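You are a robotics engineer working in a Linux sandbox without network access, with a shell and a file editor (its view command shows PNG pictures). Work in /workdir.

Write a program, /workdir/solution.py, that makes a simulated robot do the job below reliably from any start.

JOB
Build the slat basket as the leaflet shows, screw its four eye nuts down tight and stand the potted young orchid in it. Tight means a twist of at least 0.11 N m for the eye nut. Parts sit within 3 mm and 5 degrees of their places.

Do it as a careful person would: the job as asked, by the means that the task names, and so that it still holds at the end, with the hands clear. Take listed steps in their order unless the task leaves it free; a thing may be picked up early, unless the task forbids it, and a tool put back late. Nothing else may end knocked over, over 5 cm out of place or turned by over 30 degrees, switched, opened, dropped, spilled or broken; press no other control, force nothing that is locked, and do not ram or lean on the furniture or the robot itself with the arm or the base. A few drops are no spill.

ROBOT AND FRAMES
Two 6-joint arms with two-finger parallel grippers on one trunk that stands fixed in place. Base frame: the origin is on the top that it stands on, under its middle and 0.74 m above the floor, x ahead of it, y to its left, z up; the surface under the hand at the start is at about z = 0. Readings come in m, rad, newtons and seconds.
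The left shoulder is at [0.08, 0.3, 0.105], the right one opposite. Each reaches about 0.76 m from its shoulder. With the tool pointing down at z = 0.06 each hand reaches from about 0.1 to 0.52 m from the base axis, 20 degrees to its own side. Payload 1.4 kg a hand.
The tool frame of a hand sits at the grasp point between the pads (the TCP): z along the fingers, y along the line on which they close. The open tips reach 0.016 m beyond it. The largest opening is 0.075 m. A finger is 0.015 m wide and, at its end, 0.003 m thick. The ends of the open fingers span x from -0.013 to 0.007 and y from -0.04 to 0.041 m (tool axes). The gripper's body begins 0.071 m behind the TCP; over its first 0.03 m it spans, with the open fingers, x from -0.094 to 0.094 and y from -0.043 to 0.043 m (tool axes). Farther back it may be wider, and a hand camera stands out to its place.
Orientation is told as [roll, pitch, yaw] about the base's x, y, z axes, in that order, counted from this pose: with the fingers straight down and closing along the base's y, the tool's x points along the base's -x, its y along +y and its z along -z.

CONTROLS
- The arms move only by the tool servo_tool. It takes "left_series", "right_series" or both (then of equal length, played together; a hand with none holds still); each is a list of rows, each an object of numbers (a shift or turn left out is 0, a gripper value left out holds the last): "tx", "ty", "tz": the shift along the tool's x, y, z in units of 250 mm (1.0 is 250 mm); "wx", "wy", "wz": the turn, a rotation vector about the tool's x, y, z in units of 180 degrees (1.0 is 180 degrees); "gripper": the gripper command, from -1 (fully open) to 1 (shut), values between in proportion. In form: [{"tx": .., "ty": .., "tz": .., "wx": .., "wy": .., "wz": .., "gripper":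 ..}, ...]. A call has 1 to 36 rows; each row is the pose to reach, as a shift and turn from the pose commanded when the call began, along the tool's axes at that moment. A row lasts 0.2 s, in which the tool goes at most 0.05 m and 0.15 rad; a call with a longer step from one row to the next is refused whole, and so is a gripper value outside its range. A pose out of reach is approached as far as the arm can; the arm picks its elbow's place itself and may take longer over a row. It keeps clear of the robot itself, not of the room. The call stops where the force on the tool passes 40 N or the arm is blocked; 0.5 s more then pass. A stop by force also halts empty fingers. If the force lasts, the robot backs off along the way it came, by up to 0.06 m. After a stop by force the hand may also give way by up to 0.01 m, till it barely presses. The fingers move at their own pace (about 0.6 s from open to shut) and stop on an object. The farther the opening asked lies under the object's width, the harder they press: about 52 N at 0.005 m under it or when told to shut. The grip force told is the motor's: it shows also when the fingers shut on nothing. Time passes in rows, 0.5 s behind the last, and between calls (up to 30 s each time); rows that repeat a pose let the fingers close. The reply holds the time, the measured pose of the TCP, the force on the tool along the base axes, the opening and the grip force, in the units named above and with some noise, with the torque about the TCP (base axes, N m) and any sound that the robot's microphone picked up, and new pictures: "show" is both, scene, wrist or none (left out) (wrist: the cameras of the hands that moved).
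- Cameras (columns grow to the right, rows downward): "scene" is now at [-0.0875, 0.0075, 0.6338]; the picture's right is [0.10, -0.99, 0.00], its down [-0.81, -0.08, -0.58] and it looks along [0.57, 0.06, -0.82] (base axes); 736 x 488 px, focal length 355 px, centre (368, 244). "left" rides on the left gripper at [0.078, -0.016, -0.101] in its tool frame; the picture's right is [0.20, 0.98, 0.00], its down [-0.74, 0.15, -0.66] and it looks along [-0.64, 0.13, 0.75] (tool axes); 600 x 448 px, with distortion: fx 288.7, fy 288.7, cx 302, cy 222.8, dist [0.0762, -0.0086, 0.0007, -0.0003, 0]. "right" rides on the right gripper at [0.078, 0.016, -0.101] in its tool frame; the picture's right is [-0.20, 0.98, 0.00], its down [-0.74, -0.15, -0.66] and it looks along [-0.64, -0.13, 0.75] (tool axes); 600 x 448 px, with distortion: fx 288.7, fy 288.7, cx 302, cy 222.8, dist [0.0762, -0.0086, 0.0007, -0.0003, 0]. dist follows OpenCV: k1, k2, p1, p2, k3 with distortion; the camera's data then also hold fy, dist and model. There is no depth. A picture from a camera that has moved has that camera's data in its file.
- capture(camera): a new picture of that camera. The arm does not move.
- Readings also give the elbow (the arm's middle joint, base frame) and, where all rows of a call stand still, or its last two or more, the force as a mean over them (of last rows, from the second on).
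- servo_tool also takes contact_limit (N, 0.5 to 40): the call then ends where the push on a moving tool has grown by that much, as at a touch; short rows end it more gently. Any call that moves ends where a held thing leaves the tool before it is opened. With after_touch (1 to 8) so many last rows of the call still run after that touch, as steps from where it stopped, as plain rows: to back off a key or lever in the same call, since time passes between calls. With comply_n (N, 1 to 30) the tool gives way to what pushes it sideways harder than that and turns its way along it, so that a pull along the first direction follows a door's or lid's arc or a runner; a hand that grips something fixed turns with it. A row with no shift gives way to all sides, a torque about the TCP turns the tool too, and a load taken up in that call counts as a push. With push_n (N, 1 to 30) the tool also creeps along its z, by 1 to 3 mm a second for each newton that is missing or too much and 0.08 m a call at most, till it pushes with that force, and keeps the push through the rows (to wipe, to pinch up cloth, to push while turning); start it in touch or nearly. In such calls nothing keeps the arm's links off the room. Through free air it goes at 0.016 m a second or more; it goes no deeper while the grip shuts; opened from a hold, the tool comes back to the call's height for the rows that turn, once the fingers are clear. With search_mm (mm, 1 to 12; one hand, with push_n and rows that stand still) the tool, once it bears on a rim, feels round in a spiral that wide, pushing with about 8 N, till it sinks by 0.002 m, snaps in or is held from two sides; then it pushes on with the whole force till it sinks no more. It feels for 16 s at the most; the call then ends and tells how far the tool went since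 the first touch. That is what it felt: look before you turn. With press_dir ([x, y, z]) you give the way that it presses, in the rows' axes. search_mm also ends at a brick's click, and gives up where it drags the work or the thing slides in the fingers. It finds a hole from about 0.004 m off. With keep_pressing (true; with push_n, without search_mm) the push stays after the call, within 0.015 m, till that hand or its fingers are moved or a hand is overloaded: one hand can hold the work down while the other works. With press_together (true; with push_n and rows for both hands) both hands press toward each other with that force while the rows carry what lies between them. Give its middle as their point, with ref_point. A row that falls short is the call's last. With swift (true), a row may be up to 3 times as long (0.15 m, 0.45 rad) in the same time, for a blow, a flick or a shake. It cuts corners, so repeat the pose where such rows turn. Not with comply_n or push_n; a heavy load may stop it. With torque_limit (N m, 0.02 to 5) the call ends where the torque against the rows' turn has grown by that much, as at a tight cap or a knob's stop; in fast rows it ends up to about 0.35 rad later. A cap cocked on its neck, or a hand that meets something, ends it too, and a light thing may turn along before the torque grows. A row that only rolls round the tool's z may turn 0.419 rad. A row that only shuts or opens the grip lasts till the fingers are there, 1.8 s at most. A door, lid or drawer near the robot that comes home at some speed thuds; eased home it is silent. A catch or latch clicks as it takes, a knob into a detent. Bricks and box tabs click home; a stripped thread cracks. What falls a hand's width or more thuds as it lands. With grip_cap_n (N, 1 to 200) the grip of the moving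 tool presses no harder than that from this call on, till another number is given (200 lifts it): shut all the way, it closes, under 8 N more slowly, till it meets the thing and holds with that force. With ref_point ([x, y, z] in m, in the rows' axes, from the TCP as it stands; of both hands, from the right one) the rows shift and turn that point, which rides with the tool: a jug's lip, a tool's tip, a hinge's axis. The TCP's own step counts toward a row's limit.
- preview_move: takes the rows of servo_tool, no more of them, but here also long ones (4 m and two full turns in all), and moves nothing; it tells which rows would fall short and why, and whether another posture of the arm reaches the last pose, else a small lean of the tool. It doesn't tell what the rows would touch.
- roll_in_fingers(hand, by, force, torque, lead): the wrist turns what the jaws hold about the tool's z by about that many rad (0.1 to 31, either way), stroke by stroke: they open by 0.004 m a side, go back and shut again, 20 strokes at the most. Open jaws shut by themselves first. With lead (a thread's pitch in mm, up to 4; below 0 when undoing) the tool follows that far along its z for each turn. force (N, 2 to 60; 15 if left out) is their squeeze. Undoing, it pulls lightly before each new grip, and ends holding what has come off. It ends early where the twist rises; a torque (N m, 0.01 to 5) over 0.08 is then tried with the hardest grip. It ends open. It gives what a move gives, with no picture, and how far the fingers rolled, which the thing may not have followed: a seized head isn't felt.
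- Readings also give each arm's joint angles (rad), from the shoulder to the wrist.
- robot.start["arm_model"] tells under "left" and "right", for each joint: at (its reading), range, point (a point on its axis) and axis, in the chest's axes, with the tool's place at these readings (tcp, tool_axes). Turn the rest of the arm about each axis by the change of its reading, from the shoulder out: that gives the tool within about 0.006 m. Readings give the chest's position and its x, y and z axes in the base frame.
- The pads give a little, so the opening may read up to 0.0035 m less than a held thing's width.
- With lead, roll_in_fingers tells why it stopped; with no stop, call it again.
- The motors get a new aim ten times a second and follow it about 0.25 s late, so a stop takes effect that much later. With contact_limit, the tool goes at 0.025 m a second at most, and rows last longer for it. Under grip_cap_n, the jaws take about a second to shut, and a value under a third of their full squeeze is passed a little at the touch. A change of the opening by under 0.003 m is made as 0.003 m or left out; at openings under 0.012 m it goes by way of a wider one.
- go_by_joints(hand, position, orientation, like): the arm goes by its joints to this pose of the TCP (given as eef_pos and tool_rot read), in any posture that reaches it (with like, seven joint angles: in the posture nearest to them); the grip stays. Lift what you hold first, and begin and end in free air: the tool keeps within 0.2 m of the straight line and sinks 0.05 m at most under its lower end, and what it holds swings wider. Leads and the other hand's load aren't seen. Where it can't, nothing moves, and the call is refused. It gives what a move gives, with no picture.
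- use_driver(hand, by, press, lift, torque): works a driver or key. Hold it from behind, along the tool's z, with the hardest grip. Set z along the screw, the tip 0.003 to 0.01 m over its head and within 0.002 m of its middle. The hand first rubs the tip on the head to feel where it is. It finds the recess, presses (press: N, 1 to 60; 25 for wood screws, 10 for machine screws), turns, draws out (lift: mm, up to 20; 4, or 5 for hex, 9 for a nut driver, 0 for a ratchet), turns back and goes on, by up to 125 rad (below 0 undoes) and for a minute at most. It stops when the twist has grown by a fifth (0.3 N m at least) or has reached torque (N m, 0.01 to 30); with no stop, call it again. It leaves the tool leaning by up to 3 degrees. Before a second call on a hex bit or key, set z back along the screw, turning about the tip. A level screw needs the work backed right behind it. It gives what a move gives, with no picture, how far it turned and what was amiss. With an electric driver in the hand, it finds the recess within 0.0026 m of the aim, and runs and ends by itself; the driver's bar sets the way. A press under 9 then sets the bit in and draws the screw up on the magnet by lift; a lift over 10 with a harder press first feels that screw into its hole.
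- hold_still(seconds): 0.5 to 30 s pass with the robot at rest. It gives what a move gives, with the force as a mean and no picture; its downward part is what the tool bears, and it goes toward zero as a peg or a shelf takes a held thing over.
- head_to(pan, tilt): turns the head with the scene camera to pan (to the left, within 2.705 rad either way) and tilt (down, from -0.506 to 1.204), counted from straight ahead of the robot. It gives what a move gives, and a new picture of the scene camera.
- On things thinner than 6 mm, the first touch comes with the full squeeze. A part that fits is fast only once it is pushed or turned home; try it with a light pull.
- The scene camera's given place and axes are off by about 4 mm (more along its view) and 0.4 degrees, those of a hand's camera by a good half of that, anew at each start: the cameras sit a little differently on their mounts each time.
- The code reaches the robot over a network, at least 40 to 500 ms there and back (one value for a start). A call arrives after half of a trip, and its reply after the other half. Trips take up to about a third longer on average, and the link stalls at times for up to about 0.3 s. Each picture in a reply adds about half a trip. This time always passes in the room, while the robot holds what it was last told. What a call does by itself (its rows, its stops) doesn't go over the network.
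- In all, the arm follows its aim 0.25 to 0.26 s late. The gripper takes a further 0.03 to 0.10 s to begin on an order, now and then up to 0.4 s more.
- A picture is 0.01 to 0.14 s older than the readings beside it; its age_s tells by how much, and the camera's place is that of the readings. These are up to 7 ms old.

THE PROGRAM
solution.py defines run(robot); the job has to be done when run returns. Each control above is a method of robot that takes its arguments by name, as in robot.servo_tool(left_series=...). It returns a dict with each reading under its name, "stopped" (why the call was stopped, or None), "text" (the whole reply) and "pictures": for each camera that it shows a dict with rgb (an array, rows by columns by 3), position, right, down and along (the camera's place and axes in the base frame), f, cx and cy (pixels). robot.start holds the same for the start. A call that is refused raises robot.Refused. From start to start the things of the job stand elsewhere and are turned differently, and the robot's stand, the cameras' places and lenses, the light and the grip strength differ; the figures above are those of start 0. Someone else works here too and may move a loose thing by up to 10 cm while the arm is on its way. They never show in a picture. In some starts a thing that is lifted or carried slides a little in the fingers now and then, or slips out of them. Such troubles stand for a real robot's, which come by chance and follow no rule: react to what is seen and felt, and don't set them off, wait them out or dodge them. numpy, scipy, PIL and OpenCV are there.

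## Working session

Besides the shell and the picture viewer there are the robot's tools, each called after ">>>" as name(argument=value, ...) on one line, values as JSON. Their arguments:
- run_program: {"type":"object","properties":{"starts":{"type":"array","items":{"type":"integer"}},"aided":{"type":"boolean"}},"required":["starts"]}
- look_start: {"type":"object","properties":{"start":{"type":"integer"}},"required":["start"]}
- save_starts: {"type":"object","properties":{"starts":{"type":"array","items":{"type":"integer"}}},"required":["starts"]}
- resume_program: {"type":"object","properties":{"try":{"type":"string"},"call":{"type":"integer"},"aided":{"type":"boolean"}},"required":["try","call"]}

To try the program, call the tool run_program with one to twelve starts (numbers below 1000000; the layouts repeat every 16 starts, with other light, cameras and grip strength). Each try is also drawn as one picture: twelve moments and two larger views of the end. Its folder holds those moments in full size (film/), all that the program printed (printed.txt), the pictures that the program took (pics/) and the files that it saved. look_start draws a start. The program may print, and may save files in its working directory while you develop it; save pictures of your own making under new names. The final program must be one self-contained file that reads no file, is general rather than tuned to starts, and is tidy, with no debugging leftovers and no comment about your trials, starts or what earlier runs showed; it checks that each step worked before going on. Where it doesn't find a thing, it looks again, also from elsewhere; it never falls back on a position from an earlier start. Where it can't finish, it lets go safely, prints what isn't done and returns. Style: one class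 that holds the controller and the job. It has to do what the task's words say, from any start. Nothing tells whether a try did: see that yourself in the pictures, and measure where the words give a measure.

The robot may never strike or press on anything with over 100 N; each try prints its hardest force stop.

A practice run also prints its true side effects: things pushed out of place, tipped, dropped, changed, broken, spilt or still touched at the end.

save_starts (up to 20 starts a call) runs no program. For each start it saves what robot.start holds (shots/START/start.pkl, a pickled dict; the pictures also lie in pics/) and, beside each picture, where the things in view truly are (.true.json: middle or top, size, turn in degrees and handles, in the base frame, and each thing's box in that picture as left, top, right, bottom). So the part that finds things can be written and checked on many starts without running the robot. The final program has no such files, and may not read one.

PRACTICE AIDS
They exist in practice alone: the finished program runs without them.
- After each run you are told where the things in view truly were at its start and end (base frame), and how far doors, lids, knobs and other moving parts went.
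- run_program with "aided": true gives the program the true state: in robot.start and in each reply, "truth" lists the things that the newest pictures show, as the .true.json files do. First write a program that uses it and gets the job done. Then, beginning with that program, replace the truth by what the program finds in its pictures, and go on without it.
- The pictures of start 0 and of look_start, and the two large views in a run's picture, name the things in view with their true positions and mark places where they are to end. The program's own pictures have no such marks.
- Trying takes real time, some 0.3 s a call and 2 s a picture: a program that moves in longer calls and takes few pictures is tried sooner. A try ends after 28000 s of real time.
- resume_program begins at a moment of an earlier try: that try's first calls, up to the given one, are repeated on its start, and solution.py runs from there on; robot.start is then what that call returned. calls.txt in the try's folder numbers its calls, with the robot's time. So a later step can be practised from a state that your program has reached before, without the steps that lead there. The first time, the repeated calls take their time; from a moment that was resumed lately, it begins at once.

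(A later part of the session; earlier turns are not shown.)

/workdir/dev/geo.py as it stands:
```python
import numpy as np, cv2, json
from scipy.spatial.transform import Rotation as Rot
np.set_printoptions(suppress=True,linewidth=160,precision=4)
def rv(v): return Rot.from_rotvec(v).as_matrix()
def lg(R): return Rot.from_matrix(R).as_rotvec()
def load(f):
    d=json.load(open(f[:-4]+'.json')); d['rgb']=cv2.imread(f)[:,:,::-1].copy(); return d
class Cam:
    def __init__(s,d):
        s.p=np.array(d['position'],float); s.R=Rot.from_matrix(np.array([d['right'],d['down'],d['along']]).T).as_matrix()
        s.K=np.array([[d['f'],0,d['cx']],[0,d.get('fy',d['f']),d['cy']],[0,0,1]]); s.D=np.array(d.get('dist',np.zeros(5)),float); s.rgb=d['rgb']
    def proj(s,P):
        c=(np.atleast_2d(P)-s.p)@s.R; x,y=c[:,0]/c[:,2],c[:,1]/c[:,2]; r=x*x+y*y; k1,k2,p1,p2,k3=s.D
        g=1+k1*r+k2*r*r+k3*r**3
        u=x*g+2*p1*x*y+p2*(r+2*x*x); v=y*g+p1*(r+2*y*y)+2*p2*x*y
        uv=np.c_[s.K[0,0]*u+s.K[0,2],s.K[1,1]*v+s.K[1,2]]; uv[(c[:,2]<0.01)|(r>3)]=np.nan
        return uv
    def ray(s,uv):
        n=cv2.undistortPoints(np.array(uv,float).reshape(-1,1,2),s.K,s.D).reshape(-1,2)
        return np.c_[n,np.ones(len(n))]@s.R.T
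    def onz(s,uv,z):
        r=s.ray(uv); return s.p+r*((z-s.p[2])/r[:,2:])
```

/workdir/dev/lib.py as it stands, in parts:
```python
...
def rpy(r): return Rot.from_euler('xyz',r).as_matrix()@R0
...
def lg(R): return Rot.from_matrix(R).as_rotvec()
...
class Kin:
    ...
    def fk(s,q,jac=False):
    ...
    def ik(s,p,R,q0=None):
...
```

View /workdir/tmp/o.png

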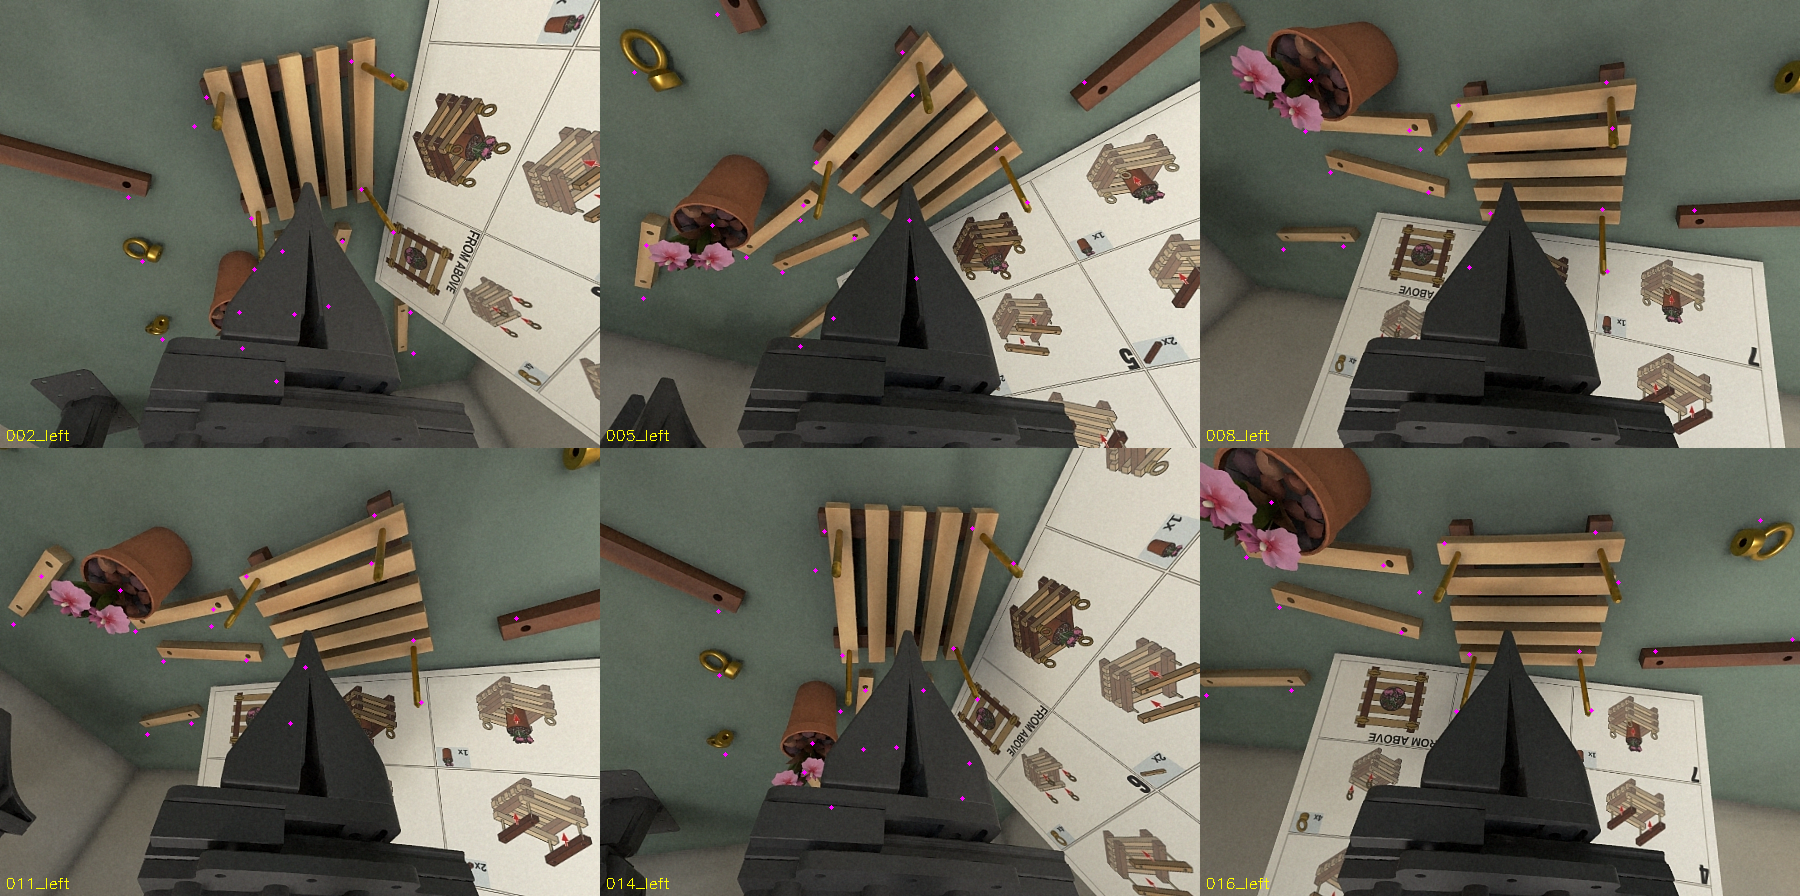

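```bash
cd /workdir; cat >> dev/geo.py <<'E'

def box_edges(c,h,step=0.006):
    "sample points, tangents and the two face normals of a box's edges"
    P=[];T=[];N1=[];N2=[]; I=np.eye(3)
    for a in range(3):
        b,d=(a+1)%3,(a+2)%3; n=max(2,int(round(2*h[a]/step))); t=((np.arange(n)+0.5)/n*2-1)*(h[a]-0.001)
        for sb in(-1,1):
            for sd in(-1,1):
                P.append(c+I[b]*sb*h[b]+I[d]*sd*h[d]+t[:,None]*I[a]); T.append(np.tile(I[a],(n,1))); N1.append(np.tile(I[b]*sb,(n,1))); N2.append(np.tile(I[d]*sd,(n,1)))
    return [np.vstack(x) for x in(P,T,N1,N2)]
def blocked(eye,P,boxes,shrink=0.0003):
    d=P-eye; d=np.where(np.abs(d)<1e-9,1e-9,d); out=np.zeros(len(P),bool)
    for c,h in boxes:
        t1=(c-(h-shrink)-eye)/d; t2=(c+(h-shrink)-eye)/d
        lo=np.minimum(t1,t2).max(1); hi=np.maximum(t1,t2).min(1)
        out|=(lo<hi)&(lo<1)&(hi>0)
    return out
def search(img,uv,n,rad,along=1):
    "offset along n of the strongest colour step"
    s=np.arange(-rad-1,rad+1.01,0.5); t=np.c_[-n[:,1],n[:,0]]; prof=0
    for a in range(-along,along+1):
        g=uv[:,None,:]+s[None,:,None]*n[:,None,:]+a*t[:,None,:]
        prof=prof+cv2.remap(img,g[...,0].astype(np.float32),g[...,1].astype(np.float32),cv2.INTER_LINEAR,borderMode=cv2.BORDER_REPLICATE)
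    prof/=2*along+1
    g=np.linalg.norm(prof[:,2:]-prof[:,:-2],axis=2); s=s[1:-1]
    w=g*np.exp(-0.5*(s/rad)**2)[None]
    k=np.clip(w[:,1:-1].argmax(1)+1,1,len(s)-2); i=np.arange(len(uv))
    a,b,c=g[i,k-1],g[i,k],g[i,k+1]
    den=np.minimum(a-2*b+c,-1e-6)
    return s[k]+0.5*np.clip(0.5*(a-c)/den,-1,1),b*((b>=a)&(b>=c))
E
cat > tmp/ba.py <<'E'
import sys; sys.path.insert(0,'dev')
from geo import *
import glob, pickle
from scipy.optimize import least_squares
th=json.load(open('shots/0/pics/000_scene.true.json'))['things']
fs=sorted(glob.glob('runs/004_start0/pics/*_left.png'))[1:]
cams=[Cam(load(f)) for f in fs]
objs=[t for t in th if 'slat' in t['name']]
# grip mask
g=np.array([c.rgb for c in cams]).astype(float); m=((g.max(0).max(2)<95)&((g[...,1]-g[...,0]).mean(0)<5)&(g.std(0).max(2)<12)).astype(np.uint8)
m=cv2.dilate(cv2.morphologyEx(m,cv2.MORPH_OPEN,np.ones((3,3))),np.ones((9,9))); m[340:,140:480]=1
# G: pitch, board w, board t, runner h, runner w, rod x, rod r, board len, runner len, hole x, hole r, slat w, slat h
G0=np.array([0.026,0.016,0.010,0.012,0.016,0.052,0.0025,0.134,0.134,0.052,0.003,0.016,0.015])
names='pitch bw bt rh rw rodx rodr bl rl holex holer sw sh'.split()
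def model(G,kind,eye):
    p,bw,bt,rh,rw,rx,rr,bl,rl,hx,hr,sw,sh=G
    if kind=='floor':
        bx=[(np.array([0,i*p,rh+bt/2]),np.array([bl/2,bw/2,bt/2])) for i in range(-2,3)]+[(np.array([s*rx,0,rh/2]),np.array([rw/2,rl/2,rh/2])) for s in(-1,1)]
    else: bx=[(np.array([0,0,sh/2]),np.array([0.067,sw/2,sh/2]))]
    PP=[];TT=[];V=[]
    for c,h in bx:
        U,T,N1,N2=UE[int(np.argmax(h))]; P=c+U*h
        f1=((eye-P)*N1).sum(1)>0; f2=((eye-P)*N2).sum(1)>0
        PP.append(P);TT.append(T);V.append((f1|f2)&(P[:,2]>0.001))
    if kind=='floor':
        for a in(-1,1):
            for b in(-1,1):
                c=np.array([a*rx,b*2*p,0]); d=c-eye; n=np.array([-d[1],d[0],0])/np.hypot(d[0],d[1])
                for s in(-1,1):
                    P=c+s*rr*n+np.linspace(0.03,0.085,14)[:,None]*[0,0,1]; PP.append(P);TT.append(np.tile([0,0,1.],(14,1)));V.append(np.ones(14,bool))
    else:
        a=np.arange(12)*np.pi/6
        for s in(-1,1):
            PP.append(np.c_[s*hx+hr*np.cos(a),hr*np.sin(a),a*0+sh]);TT.append(np.c_[-np.sin(a),np.cos(a),a*0]);V.append(np.ones(12,bool))
    P=np.vstack(PP); return P,np.vstack(TT),np.concatenate(V),bx
UE={}
for a in (0,1):
    h=np.array([0.008]*3); h[a]=0.067; P,T,N1,N2=box_edges(np.zeros(3),h); UE[a]=(P/h,T,N1,N2)
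O0=np.array([[t['centre'][0],t['centre'][1],np.radians(t['yaw'])] for t in objs])
kinds=['floor' if 'floor' in t['name'] else 'slat' for t in objs]
p0=[c.p.copy() for c in cams]; Rr=[c.R.copy() for c in cams]
def setcam(i,x): cams[i].R=rv(x[:3])@Rr[i]; cams[i].p=p0[i]+x[3:]
def pts(i,G,O,vis=False):
    PP=[];TT=[];VV=[]
    for o,k in zip(O,kinds):
        R=rv([0,0,o[2]]); t=np.array([o[0],o[1],0]); eye=R.T@(cams[i].p-t)
        P,T,V,bx=model(G,k,eye)
        if vis: V=V&~blocked(eye,P,bx)
        PP.append(P@R.T+t);TT.append(T@R.T);VV.append(V)
    return np.vstack(PP),np.vstack(TT),np.concatenate(VV)
imgs=[cv2.GaussianBlur(np.sqrt(c.rgb.astype(np.float32))*16,(0,0),0.7) for c in cams]
def match(i,G,O,rad):
    P,T,V=pts(i,G,O,True); uv=cams[i].proj(P); t=cams[i].proj(P+T*1e-4)-uv
    V&=np.isfinite(uv[:,0]); uv=np.nan_to_num(uv); V&=(uv[:,0]>3)&(uv[:,0]<596)&(uv[:,1]>3)&(uv[:,1]<444)
    idx=np.where(V)[0]; idx=idx[m[uv[idx,1].astype(int),uv[idx,0].astype(int)]==0]
    t=t[idx]/np.linalg.norm(t[idx],axis=1)[:,None]; n=np.c_[t[:,1],-t[:,0]]
    s,g=search(imgs[i],uv[idx],n,rad); ok=g>6
    return idx[ok],(uv[idx]+s[:,None]*n)[ok],n[ok]
X=np.zeros((len(cams),6))
# coarse: rotate about the tool z through tcp
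for i,c in enumerate(cams):
    best=None
    Tc=np.array([[0.20,0.98,0],[-0.74,0.15,-0.66],[-0.64,0.13,0.75]]); Rt=Rr[i]@Tc; tcp=p0[i]-Rt@[0.078,-0.016,-0.101]
    wood=cv2.GaussianBlur(((c.rgb[...,0].astype(float)-c.rgb[...,1])>15).astype(np.float32),(0,0),1.5)
    Q=[];S=[]
    for o,k in zip(O0,kinds):
        R=rv([0,0,o[2]]); x=np.linspace(-0.062,0.062,9)
        for y in ([0] if k=='slat' else np.arange(-2,3)*0.026):
            Q.append(np.c_[x,x*0+y,x*0+(0.012 if k=='slat' else 0.02)]@R.T+[o[0],o[1],0])
    Q=np.vstack(Q); rng=np.random.default_rng(0); mu=np.zeros(6); sd=np.r_[[0.04]*3,[0.004]*3]
    for it in range(8):
        Z=mu+sd*rng.normal(size=(300,6)); sc=[]
        for z in Z:
            c.R=rv(z[:3])@Rr[i]; c.p=tcp+rv(z[:3])@(p0[i]-tcp)+z[3:]; uv=np.nan_to_num(c.proj(Q),nan=-9).astype(np.float32)
            sc.append(cv2.remap(wood,uv[:,:1],uv[:,1:],cv2.INTER_LINEAR).sum()-((z/np.r_[[0.04]*3,[0.004]*3])**2).sum()*0.3)
        e=Z[np.argsort(sc)[-30:]]; mu=e.mean(0); sd=e.std(0)*1.1
    X[i]=np.r_[mu[:3],tcp+rv(mu[:3])@(p0[i]-tcp)+mu[3:]-p0[i]]; setcam(i,X[i])
G=G0.copy(); O=O0.copy(); nG=len(G); nO=O.size
for it,rad in enumerate([6,5,4,3,3,2,2,2,1.5,1.5]):
    N=nG+nO+X.size; H=np.zeros((N,N)); b=np.zeros(N); tot=[]
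    for i in range(len(cams)):
        setcam(i,X[i]); idx,tg,n=match(i,G,O,rad)
        def res(v):
            setcam(i,v[nG+nO:]); return ((cams[i].proj(pts(i,v[:nG],v[nG:nG+nO].reshape(-1,3))[0][idx])-tg)*n).sum(1)
        v=np.r_[G,O.ravel(),X[i]]; r=res(v); Jc=np.array([(res(v+e*1e-6)-r)/1e-6 for e in np.eye(len(v))]).T
        w=1/(1+(r/(rad/4))**2); ii=np.r_[np.arange(nG+nO),nG+nO+6*i+np.arange(6)]
        H[np.ix_(ii,ii)]+=Jc.T@(Jc*w[:,None]); b[ii]+=Jc.T@(r*w); tot.append(r)
    sd=np.r_[np.full(nG,0.0001 if it<1 else 0.002),np.tile([0.0003,0.0003,0.005],len(O)),np.full(X.size,0.1)]/4
    sd[7]=1e-6
    d=np.r_[G-G0,(O-O0).ravel(),X.ravel()]
    dx=-np.linalg.solve(H+np.diag(1/sd**2),b+d/sd**2)
    G+=dx[:nG]; O+=dx[nG:nG+nO].reshape(-1,3); X+=dx[nG+nO:].reshape(-1,6)
    r=np.concatenate(tot); print(rad,len(r),np.median(np.abs(r)).round(3),np.round(G*1000,2))
print(dict(zip(names,np.round(G*1000,2)))); print(((O-O0)*[1000,1000,57.3]).round(2))
ims=[]
for i in range(len(cams)):
    setcam(i,X[i]); Rt=Rr[i]@Tc; tcp=p0[i]-Rt@[0.078,-0.016,-0.101]; dt=cams[i].p+rv(X[i,:3])@(tcp-p0[i])-tcp
    print(i,'rot base',np.degrees(X[i,:3]).round(2),'rot tool',np.degrees(Rt.T@X[i,:3]).round(2),'tcp base',(dt*1000).round(1),'tool',(Rt.T@dt*1000).round(1))
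    if i in(4,8):
        im=cv2.resize(cams[i].rgb[:,:,::-1],None,fx=3,fy=3,interpolation=cv2.INTER_CUBIC); P,T,V=pts(i,G,O,True)
        for u in cams[i].proj(P[V]):
            if np.isfinite(u[0]): cv2.circle(im,tuple(np.round(u*3+1).astype(int)),1,(255,0,255),-1)
        ims.append(im[100:850,450:1400])
cv2.imwrite('tmp/o.png',np.hstack(ims))
pickle.dump((p0,Rr,X),open('tmp/ba.pkl','wb'))
E
time timeout 500 python3 tmp/ba.py
```

```text
6 10075 2.182 [ 26.04  16.15  10.21  12.09  16.02  52.11   2.35 134.   134.01  52.01   2.94  15.97  14.91]
5 10110 1.372 [ 26.    16.06  14.12  13.02  16.24  52.17   2.22 134.   133.78  51.9    2.74  15.75  13.99]
4 10336 0.476 [ 26.05  15.93  15.1   13.24  16.13  52.18   2.27 134.   133.77  51.87   2.84  15.81  13.78]
3 10222 0.189 [ 26.05  15.89  15.01  13.35  15.92  52.14   2.3  134.   133.87  51.87   2.88  15.84  13.67]
3 10415 0.146 [ 26.06  15.88  14.9   13.41  15.73  52.11   2.31 134.   133.96  51.89   2.88  15.84  13.62]
2 9905 0.114 [ 26.06  15.89  14.71  13.49  15.64  52.08   2.33 134.   134.05  51.9    2.89  15.86  13.53]
2 10003 0.11 [ 26.06  15.89  14.61  13.53  15.59  52.07   2.33 134.   134.09  51.91   2.89  15.87  13.49]
2 10011 0.107 [ 26.07  15.89  14.58  13.55  15.58  52.06   2.34 134.   134.1   51.91   2.89  15.86  13.48]
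1.5 9420 0.095 [ 26.06  15.89  14.52  13.59  15.56  52.05   2.34 134.   134.1   51.92   2.89  15.87  13.43]
1.5 9466 0.097 [ 26.06  15.9   14.48  13.62  15.54  52.04   2.35 134.   134.11  51.92   2.89  15.87  13.41]
{'pitch': np.float64(26.06), 'bw': np.float64(15.9), 'bt': np.float64(14.48), 'rh': np.float64(13.62), 'rw': np.float64(15.54), 'rodx': np.float64(52.04), 'rodr': np.float64(2.35), 'bl': np.float64(134.0), 'rl': np.float64(134.11), 'holex': np.float64(51.92), 'holer': np.float64(2.89), 'sw': np.float64(15.87), 'sh': np.float64(13.41)}
[[ 0.1  -0.04  0.34]
 [-0.04  0.07 -0.  ]
 [ 0.01  0.    0.  ]
 [-0.01  0.01 -0.14]
 [-0.1  -0.05 -0.03]
 [ 0.05 -0.02  0.05]
 [-0.04 -0.03  0.  ]
 [ 0.03  0.05  0.01]]
0 rot base [-2.43  0.23  2.64] rot tool [-0.05 -1.99 -2.99] tcp base [-7.4  1.9 -3.8] tool [-0.8 -8.1  2.6]
1 rot base [-2.41  0.15  2.71] rot tool [ 0.2  -1.99 -3.02] tcp base [-7.4  1.6 -4.8] tool [-1.  -8.1  3.7]
2 rot base [-2.1  -0.05  2.53] rot tool [ 1.11 -1.52 -2.68] tcp base [-7.4 -2.8 -2.4] tool [ 2.3 -7.7  1.8]
3 rot base [-2.18  0.09  2.56] rot tool [ 0.35 -1.99 -2.68] tcp base [-7.3 -1.2 -2.3] tool [ 0.3 -7.5  1.9]
4 rot base [-1.75  0.09  2.48] rot tool [ 1.54 -0.93 -2.42] tcp base [-4.7 -3.3  0.8] tool [ 3.4 -4.6 -0. ]
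5 rot base [-2.18  0.13  2.89] rot tool [-0.18 -2.15 -2.9 ] tcp base [-6.4  1.2 -1.6] tool [ 0.9 -6.5  1.5]
6 rot base [-1.82  0.08  2.45] rot tool [ 1.34 -1.34 -2.38] tcp base [-5.1 -2.7  0.2] tool [ 2.9 -5.   0.4]
7 rot base [-2.22  0.13  2.89] rot tool [ 0.47 -1.98 -3.02] tcp base [-6.8  0.3 -2.9] tool [ 1.2 -6.8  2.5]
8 rot base [-2.35  0.29  2.74] rot tool [ 0.22 -1.99 -3.  ] tcp base [-6.9  1.2 -3.5] tool [ 0.6 -7.4  2.6]
9 rot base [-2.2  -0.07  2.61] rot tool [ 1.23 -1.42 -2.84] tcp base [-7.4 -2.8 -2.8] tool [ 2.5 -7.9  1.7]
10 rot base [-1.73 -0.    2.47] rot tool [ 1.52 -0.43 -2.55] tcp base [-4.8 -4.3 -0.9] tool [ 4.  -5.1  0.9]
11 rot base [-2.42  0.35  2.38] rot tool [-0.29 -2.05 -2.72] tcp base [-7.2  0.6 -3.2] tool [-1.9 -7.4  2.1]
12 rot base [-1.79 -0.04  2.47] rot tool [ 1.31  0.73 -2.65] tcp base [-1.8 -3.6 -0.2] tool [ 3.4 -2.   0.1]
13 rot base [-1.97 -0.07  2.61] rot tool [ 0.89 -1.78 -2.58] tcp base [-6.6 -2.4 -1.2] tool [ 2.1 -6.7  1.5]
14 rot base [-2.51  0.31  2.58] rot tool [-0.24 -2.   -2.99] tcp base [-7.   2.3 -3.6] tool [-0.6 -7.9  2.3]
15 rot base [-1.88  0.18  2.24] rot tool [ 1.35  0.65 -2.5 ] tcp base [-2.1 -3.4  1. ] tool [ 3.4 -2.1 -0.9]
real	0m25.816s
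user	0m38.903s
sys	0m1.807s
```

View /workdir/tmp/o.png

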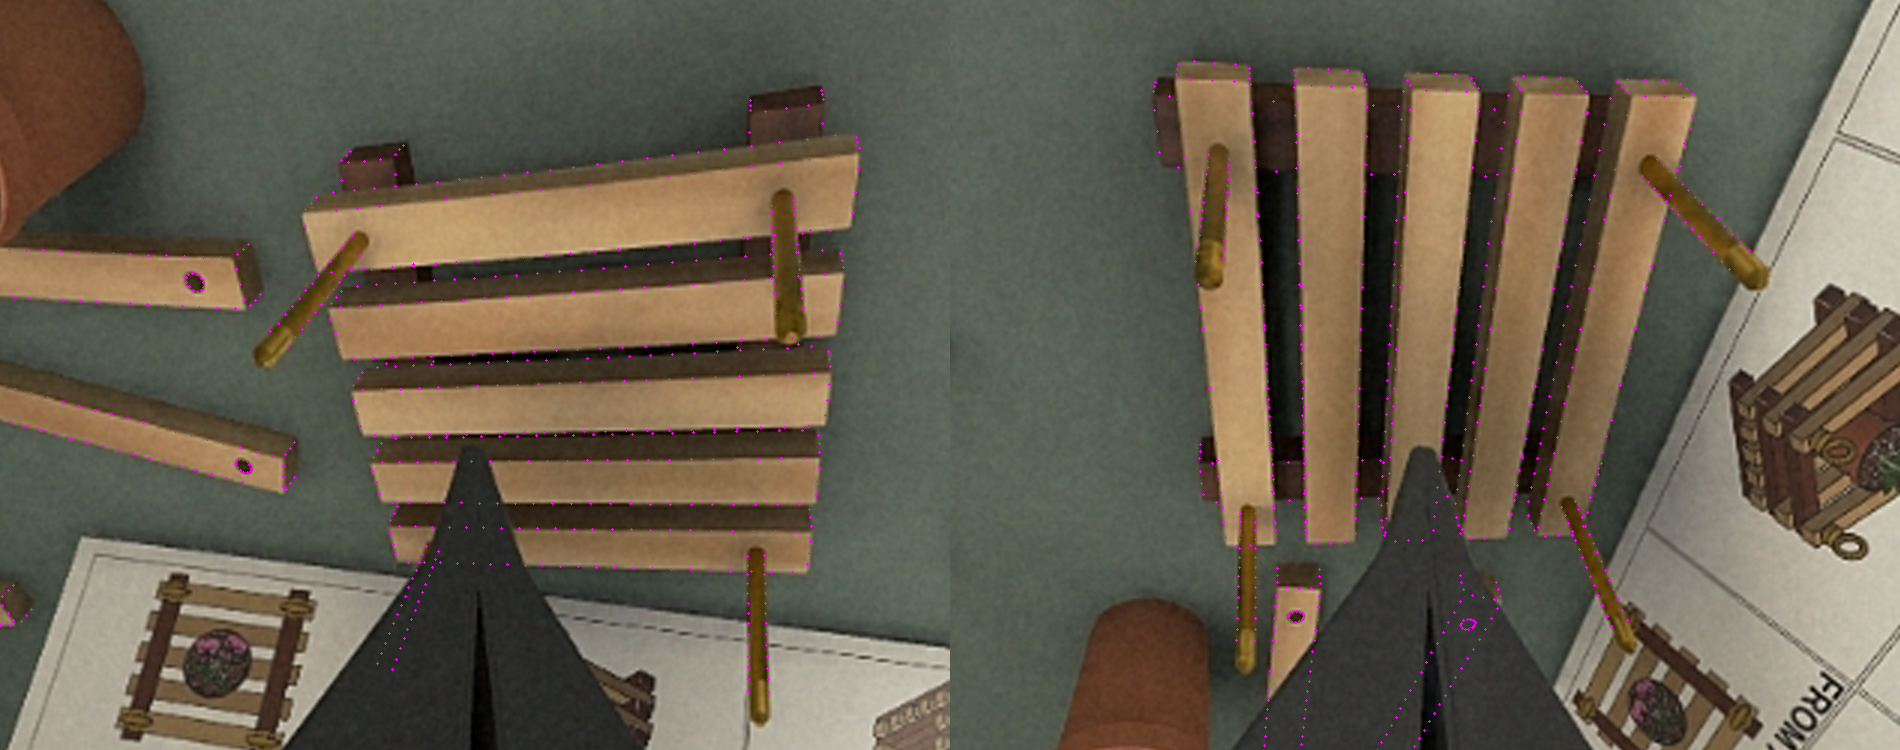

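```bash
cd /workdir
cat > tmp/off.py <<'E'
import sys; sys.path.insert(0,'dev')
from lib import *
from scipy.optimize import least_squares
p0,Rr,X=pickle.load(open('tmp/ba.pkl','rb'))
st=pickle.load(open('shots/0/start.pkl','rb')); k=Kin(st,'left')
pc=st['pictures']['left']; Rt=rpy(st['left_tool_rot']); Rc=Rt.T@Rot.from_matrix(np.array([pc['right'],pc['down'],pc['along']]).T).as_matrix(); tc=Rt.T@(pc['position']-st['left_eef_pos'])
print(tc,Rc)
Q=[]
for p,R in zip(p0,Rr):
    Rt=R@Rc.T; q,m=k.ik(p-Rt@tc,Rt); Q.append(q)
Q=np.array(Q); print(Q.round(2))
def grav(q):
    p,R,Jc,P,A=k.fk(q,True)
    pts=[((P[1]+P[2])/2,1.0,2),((P[2]+P[3])/2,0.9,3),(P[4],0.5,4),(P[5]+0.03*R[:,2],0.9,6)]
    return np.array([sum(m*np.cross(c-P[i],[0,0,-9.8])@A[i] for c,m,n in pts if i<n) for i in range(6)])
Gv=np.array([grav(q) for q in Q]); print(Gv.round(2)[:4])
def res(v,mode):
    out=[]
    for i,q in enumerate(Q):
        dq=v[:6].copy()
        if mode>=2: dq+=v[18:24]*Gv[i]
        p,R=k.fk(q+dq); cR=R@rv(v[6:9])@Rc; cp=p+R@(tc+v[9:12])
        cR=rv(v[12:15])@cR; cp=rv(v[12:15])@(cp-[0.39,0.09,0])+[0.39,0.09,0]+v[15:18]
        tR=rv(X[i,:3])@Rr[i]; tp=p0[i]+X[i,3:]
        out.append(np.r_[np.degrees(lg(cR@tR.T))*3,((cp+cR[:,2]*0.15)-(tp+tR[:,2]*0.15))*1000])
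    return np.array(out)
for mode in(1,2):
    sd=np.r_[[0.1]*6,[0.004]*3,[0.002]*3,[0.002,0.002,0.005],[0.001,0.001,0.002],[0.01]*6]
    s=least_squares(lambda v:np.r_[res(v,mode).ravel()/0.3,v/sd],np.zeros(24)); v=s.x
    print('off deg',np.degrees(v[:6]).round(2),'mount',np.degrees(v[6:9]).round(2),(v[9:12]*1e3).round(1),'world',np.degrees(v[12:15]).round(2),(v[15:18]*1e3).round(1),'comp',np.degrees(v[18:]).round(2))
    r=res(v,mode); r[:,:3]/=3; print(r.std(0))
print(r.round(2))
E
timeout 300 python3 tmp/off.py
```

```text
[ 0.0774 -0.0164 -0.0997] [[ 0.2033 -0.7398 -0.6414]
 [ 0.9791  0.1535  0.1334]
 [-0.0002 -0.6551  0.7556]]
[[ 0.7   0.37  1.3   1.4   1.76 -1.16]
 [ 0.76  0.47  1.19  1.47  1.82 -1.05]
 [ 0.62  0.4   1.24  1.44  1.63 -0.31]
 [ 0.58  0.35  1.3   1.42  1.57 -0.81]
 [ 0.5   0.39  1.26  1.39  1.39  0.2 ]
 [ 0.55  0.39  1.24  1.47  1.53 -1.09]
 [ 0.5   0.37  1.28  1.41  1.39 -0.07]
 [ 0.62  0.41  1.22  1.46  1.62 -0.81]
 [ 0.64  0.34  1.32  1.39  1.68 -1.02]
 [ 0.65  0.39  1.24  1.45  1.68 -0.25]
 [ 0.58  0.43  1.19  1.44  1.56  0.4 ]
 [ 0.64  0.3   1.38  1.35  1.67 -1.27]
 [ 0.59  0.45  1.16  1.43  1.62  1.16]
 [ 0.54  0.4   1.23  1.45  1.48 -0.39]
 [ 0.69  0.3   1.38  1.35  1.74 -1.26]
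 [ 0.57  0.33  1.34  1.28  1.56  1.08]]
[[ 0.    7.43  4.83  0.31 -0.11 -0.  ]
 [ 0.    8.    4.73  0.21 -0.14 -0.  ]
 [ 0.    7.6   4.79  0.29 -0.03 -0.  ]
 [ 0.    7.32  4.82  0.31 -0.   -0.  ]]
off deg [-0.65 -0.57  0.92 -1.1  -1.88  2.08] mount [-0.1  -0.32  0.05] [ 1.6 -2.  -1.7] world [ 0.19 -0.22  0.09] [-2.6  1.4 -2.7] comp [0. 0. 0. 0. 0. 0.]
[0.0461 0.0587 0.1393 0.319  0.5016 0.3402]
off deg [-0.63 -1.79  1.17 -1.2  -1.84  2.12] mount [-0.06 -0.3   0.04] [ 1.5 -1.9 -1.1] world [ 0.17 -0.23  0.07] [-1.7  0.9 -2.4] comp [-0.    0.13  0.01  0.18  0.66 -0.  ]
[0.0413 0.0663 0.1383 0.3338 0.506  0.2542]
[[-0.02  0.01 -0.12  0.13 -0.16 -0.01]
 [ 0.02  0.08 -0.09  0.15 -0.03  0.48]
 [-0.05  0.04  0.09  0.54  0.55 -0.02]
 [-0.02  0.    0.04  0.12  0.74 -0.1 ]
 [-0.01  0.02  0.12  0.15 -0.05 -0.34]
 [ 0.07  0.02 -0.2  -0.52 -0.75 -0.57]
 [-0.    0.    0.17 -0.3  -0.26 -0.22]
 [ 0.03 -0.02 -0.24 -0.47 -0.57  0.11]
 [-0.02 -0.13 -0.2  -0.53 -0.52  0.3 ]
 [-0.01  0.04 -0.02  0.45  0.43 -0.11]
 [-0.13  0.01  0.15  0.37  0.23  0.24]
 [ 0.   -0.1   0.09  0.14  1.12  0.14]
 [ 0.02  0.11  0.1   0.17 -0.51  0.3 ]
 [ 0.    0.13  0.05  0.21  0.26 -0.13]
 [ 0.01 -0.04 -0.14 -0.21 -0.38  0.03]
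 [ 0.   -0.03  0.17 -0.25 -0.19 -0.08]]
```

```bash
cd /workdir
cat > tmp/z.py <<'E'
import cv2,numpy as np
def crop(f,x0,y0,x1,y1,s,g=0.6):
    im=cv2.imread(f)[y0:y1,x0:x1]; im=(255*(im/255.)**g).astype(np.uint8); im=cv2.resize(im,None,fx=s,fy=s,interpolation=cv2.INTER_CUBIC)
    for x in range((x0+19)//20*20,x1,20):
        cv2.line(im,(int((x-x0+.5)*s),0),(int((x-x0+.5)*s),8),(0,255,255)); 
        if x%40==0: cv2.putText(im,str(x),(int((x-x0)*s)-12,22),0,0.4,(0,255,255))
    for y in range((y0+19)//20*20,y1,20):
        cv2.line(im,(0,int((y-y0+.5)*s)),(8,int((y-y0+.5)*s)),(0,255,255)); cv2.putText(im,str(y),(10,int((y-y0)*s)+5),0,0.4,(0,255,255))
        for x in range((x0+19)//20*20,x1,20): cv2.circle(im,(int((x-x0+.5)*s),int((y-y0+.5)*s)),1,(0,255,255),-1)
    return im
if __name__=='__main__':
    a=crop('runs/003_start0/pics/007_left.png',30,150,560,448,2.4); b=crop('runs/004_start0/pics/005_left.png',30,150,560,448,2.4)
    cv2.imwrite('tmp/o.png',np.vstack([a,b]))
E
python3 tmp/z.py; python3 - <<'E'
import sys; sys.path.insert(0,'/workdir/dev')
from lib import *
L=pickle.load(open('/workdir/runs/003_start0/log.pkl','rb')); st=pickle.load(open('/workdir/shots/0/start.pkl','rb'))
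k=Kin(st,'left')
for l in L[:12]:
    p,R=k.fk(np.array(l['left_joint angles'])[J]); print((p-l['left_eef_pos'])*1000, np.degrees(lg(R@rpy(l['left_tool_rot']).T)).round(2), l['left_grip_width'])
E
```

```text
[ 0.0225 -0.2529 -0.3829] [-0.04  0.08 -0.06] 0.075
[-0.3146  0.1626  0.0907] [ 0.01 -0.02  0.05] 0.075
[ 0.2881  0.0007 -0.0201] [ 0.04 -0.1  -0.  ] 0.075
[ 0.0214 -0.2794  0.2529] [-0.   -0.04 -0.01] 0.075
[ 0.2554 -0.2613 -0.1444] [-0.05 -0.04  0.11] 0.075
[ 0.0948 -0.1089 -0.2144] [0.04 0.01 0.11] 0.075
[ 0.0672 -0.3035 -0.2738] [ 0.02  0.   -0.06] 0.075
[ 0.0628 -0.5501  0.2989] [-0.01 -0.09 -0.09] 0.075
[ 0.3097 -0.2608  0.2036] [ 0.04 -0.01 -0.06] 0.075
[ 0.0474  0.0137 -0.2122] [-0.01  0.04 -0.01] 0.075
[ 0.5513  0.0478 -0.2681] [ 0.02 -0.05  0.05] 0.0
[ 0.178  -0.307  -0.1418] [-0.    0.03 -0.01] 0.0
```

View /workdir/tmp/o.png

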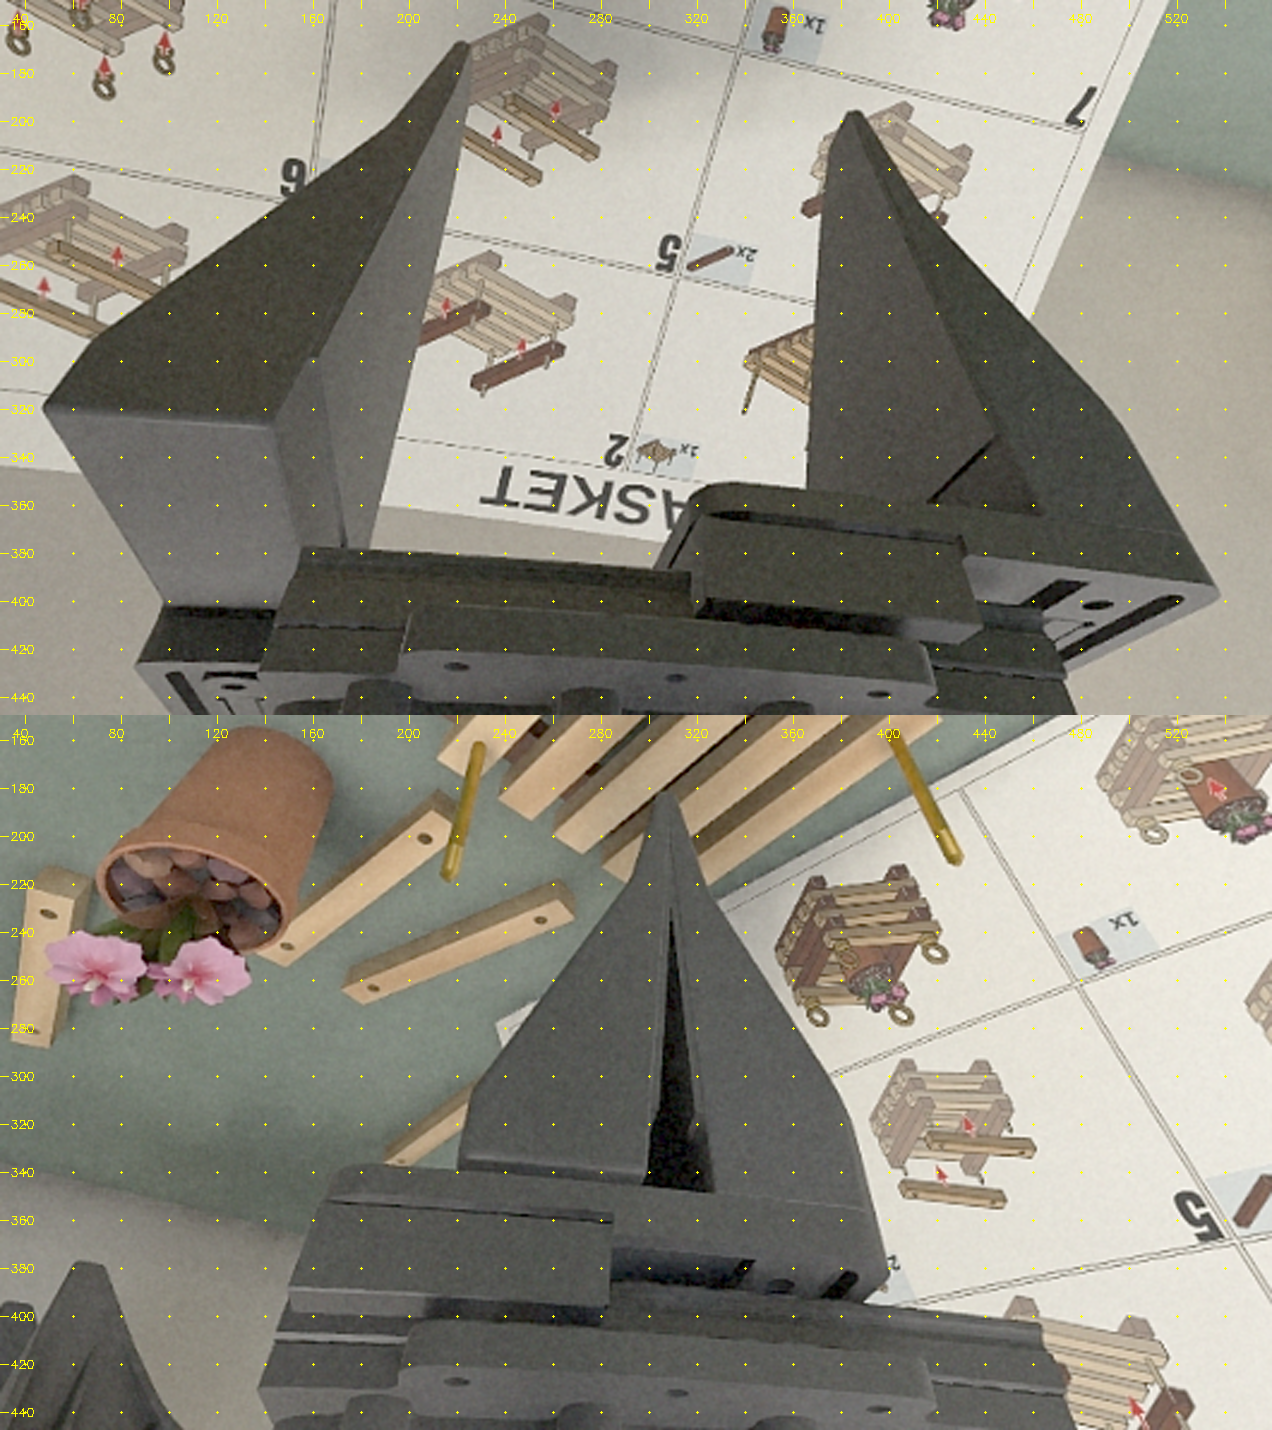

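```bash
cd /workdir; cat > tmp/tri.py <<'E'
import sys; sys.path.insert(0,'dev'); sys.path.insert(0,'tmp')
from geo import *
d=load('runs/003_start0/pics/007_left.png'); c=Cam(d)
c.p=np.array([0.0774,-0.0164,-0.0997]); c.R=np.array([[0.2033,-0.7398,-0.6414],[0.9791,0.1535,0.1334],[-0.0002,-0.6551,0.7556]])
def tri(a,b,s):
    A=np.zeros((3,3));B=np.zeros(3)
    for uv,o in((a,c.p-[0,s*0.0375,0]),(b,c.p)):
        r=c.ray([uv])[0]; r/=np.linalg.norm(r); M=np.eye(3)-np.outer(r,r); A+=M;B+=M@o
    return np.linalg.solve(A,B)*1000
for a,b in[((222,167),(304,182)),((191,203),(294,215)),((68,293),(226,305)),((48,316),(221,336)),((143,326),(298,342)),((160,298),(304,313))]: print(tri(a,b,-1).round(1))
for a,b in[((386,196),(311,183)),((413,237),(325,221)),((492,318),(383,313)),((537,396),(399,385)),((325,351),(175,337)),((430,374),(285,357))]: print(tri(a,b,1).round(1))
for uv,y in(((226,172),-.0375),((205,280),-.0375),((183,376),-.04),((377,210),.0375),((366,350),.04)):
    r=c.ray([uv])[0]; print((c.p+r*(y-c.p[1])/r[1])*1000)
from z import crop
a=crop('runs/003_start0/pics/010_left.png',262,140,352,210,6,1); b=crop('runs/004_start0/pics/016_left.png',515,60,600,130,6,1); b2=crop('runs/004_start0/pics/005_left.png',10,22,90,92,6,1)
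e=crop('runs/003_start0/pics/010_left.png',0,360,70,430,6,1); f=crop('runs/003_start0/pics/013_scene.png',230,170,300,240,6,1); g=crop('runs/003_start0/pics/012_left.png',250,100,365,170,6,1)
cv2.imwrite('tmp/o.png',np.vstack([np.hstack([a,b,b2]),np.hstack([e,f,g])]))
E
python3 tmp/tri.py
```

```text
[ 5.1 -0.4 15. ]
[  7.8  -5.1 -15.1]
[  5.6 -22.6 -54.6]
[  6.9 -22.  -62.7]
[  6.3  -2.6 -62.7]
[  7.7  -1.3 -55.4]
[ 4.5  3.1 16. ]
[  5.6   7.8 -12.4]
[  3.2  25.2 -47.3]
[  5.5  23.1 -69.7]
[  4.8 -32.7 -63.8]
[  7.   -6.  -67.5]
[ -2.5059 -37.5     23.3055]
[-34.0016 -37.5    -17.8283]
[-68.2166 -40.     -44.3897]
[-1.5434 37.5    11.65  ]
[-47.8194  40.     -35.2485]
```

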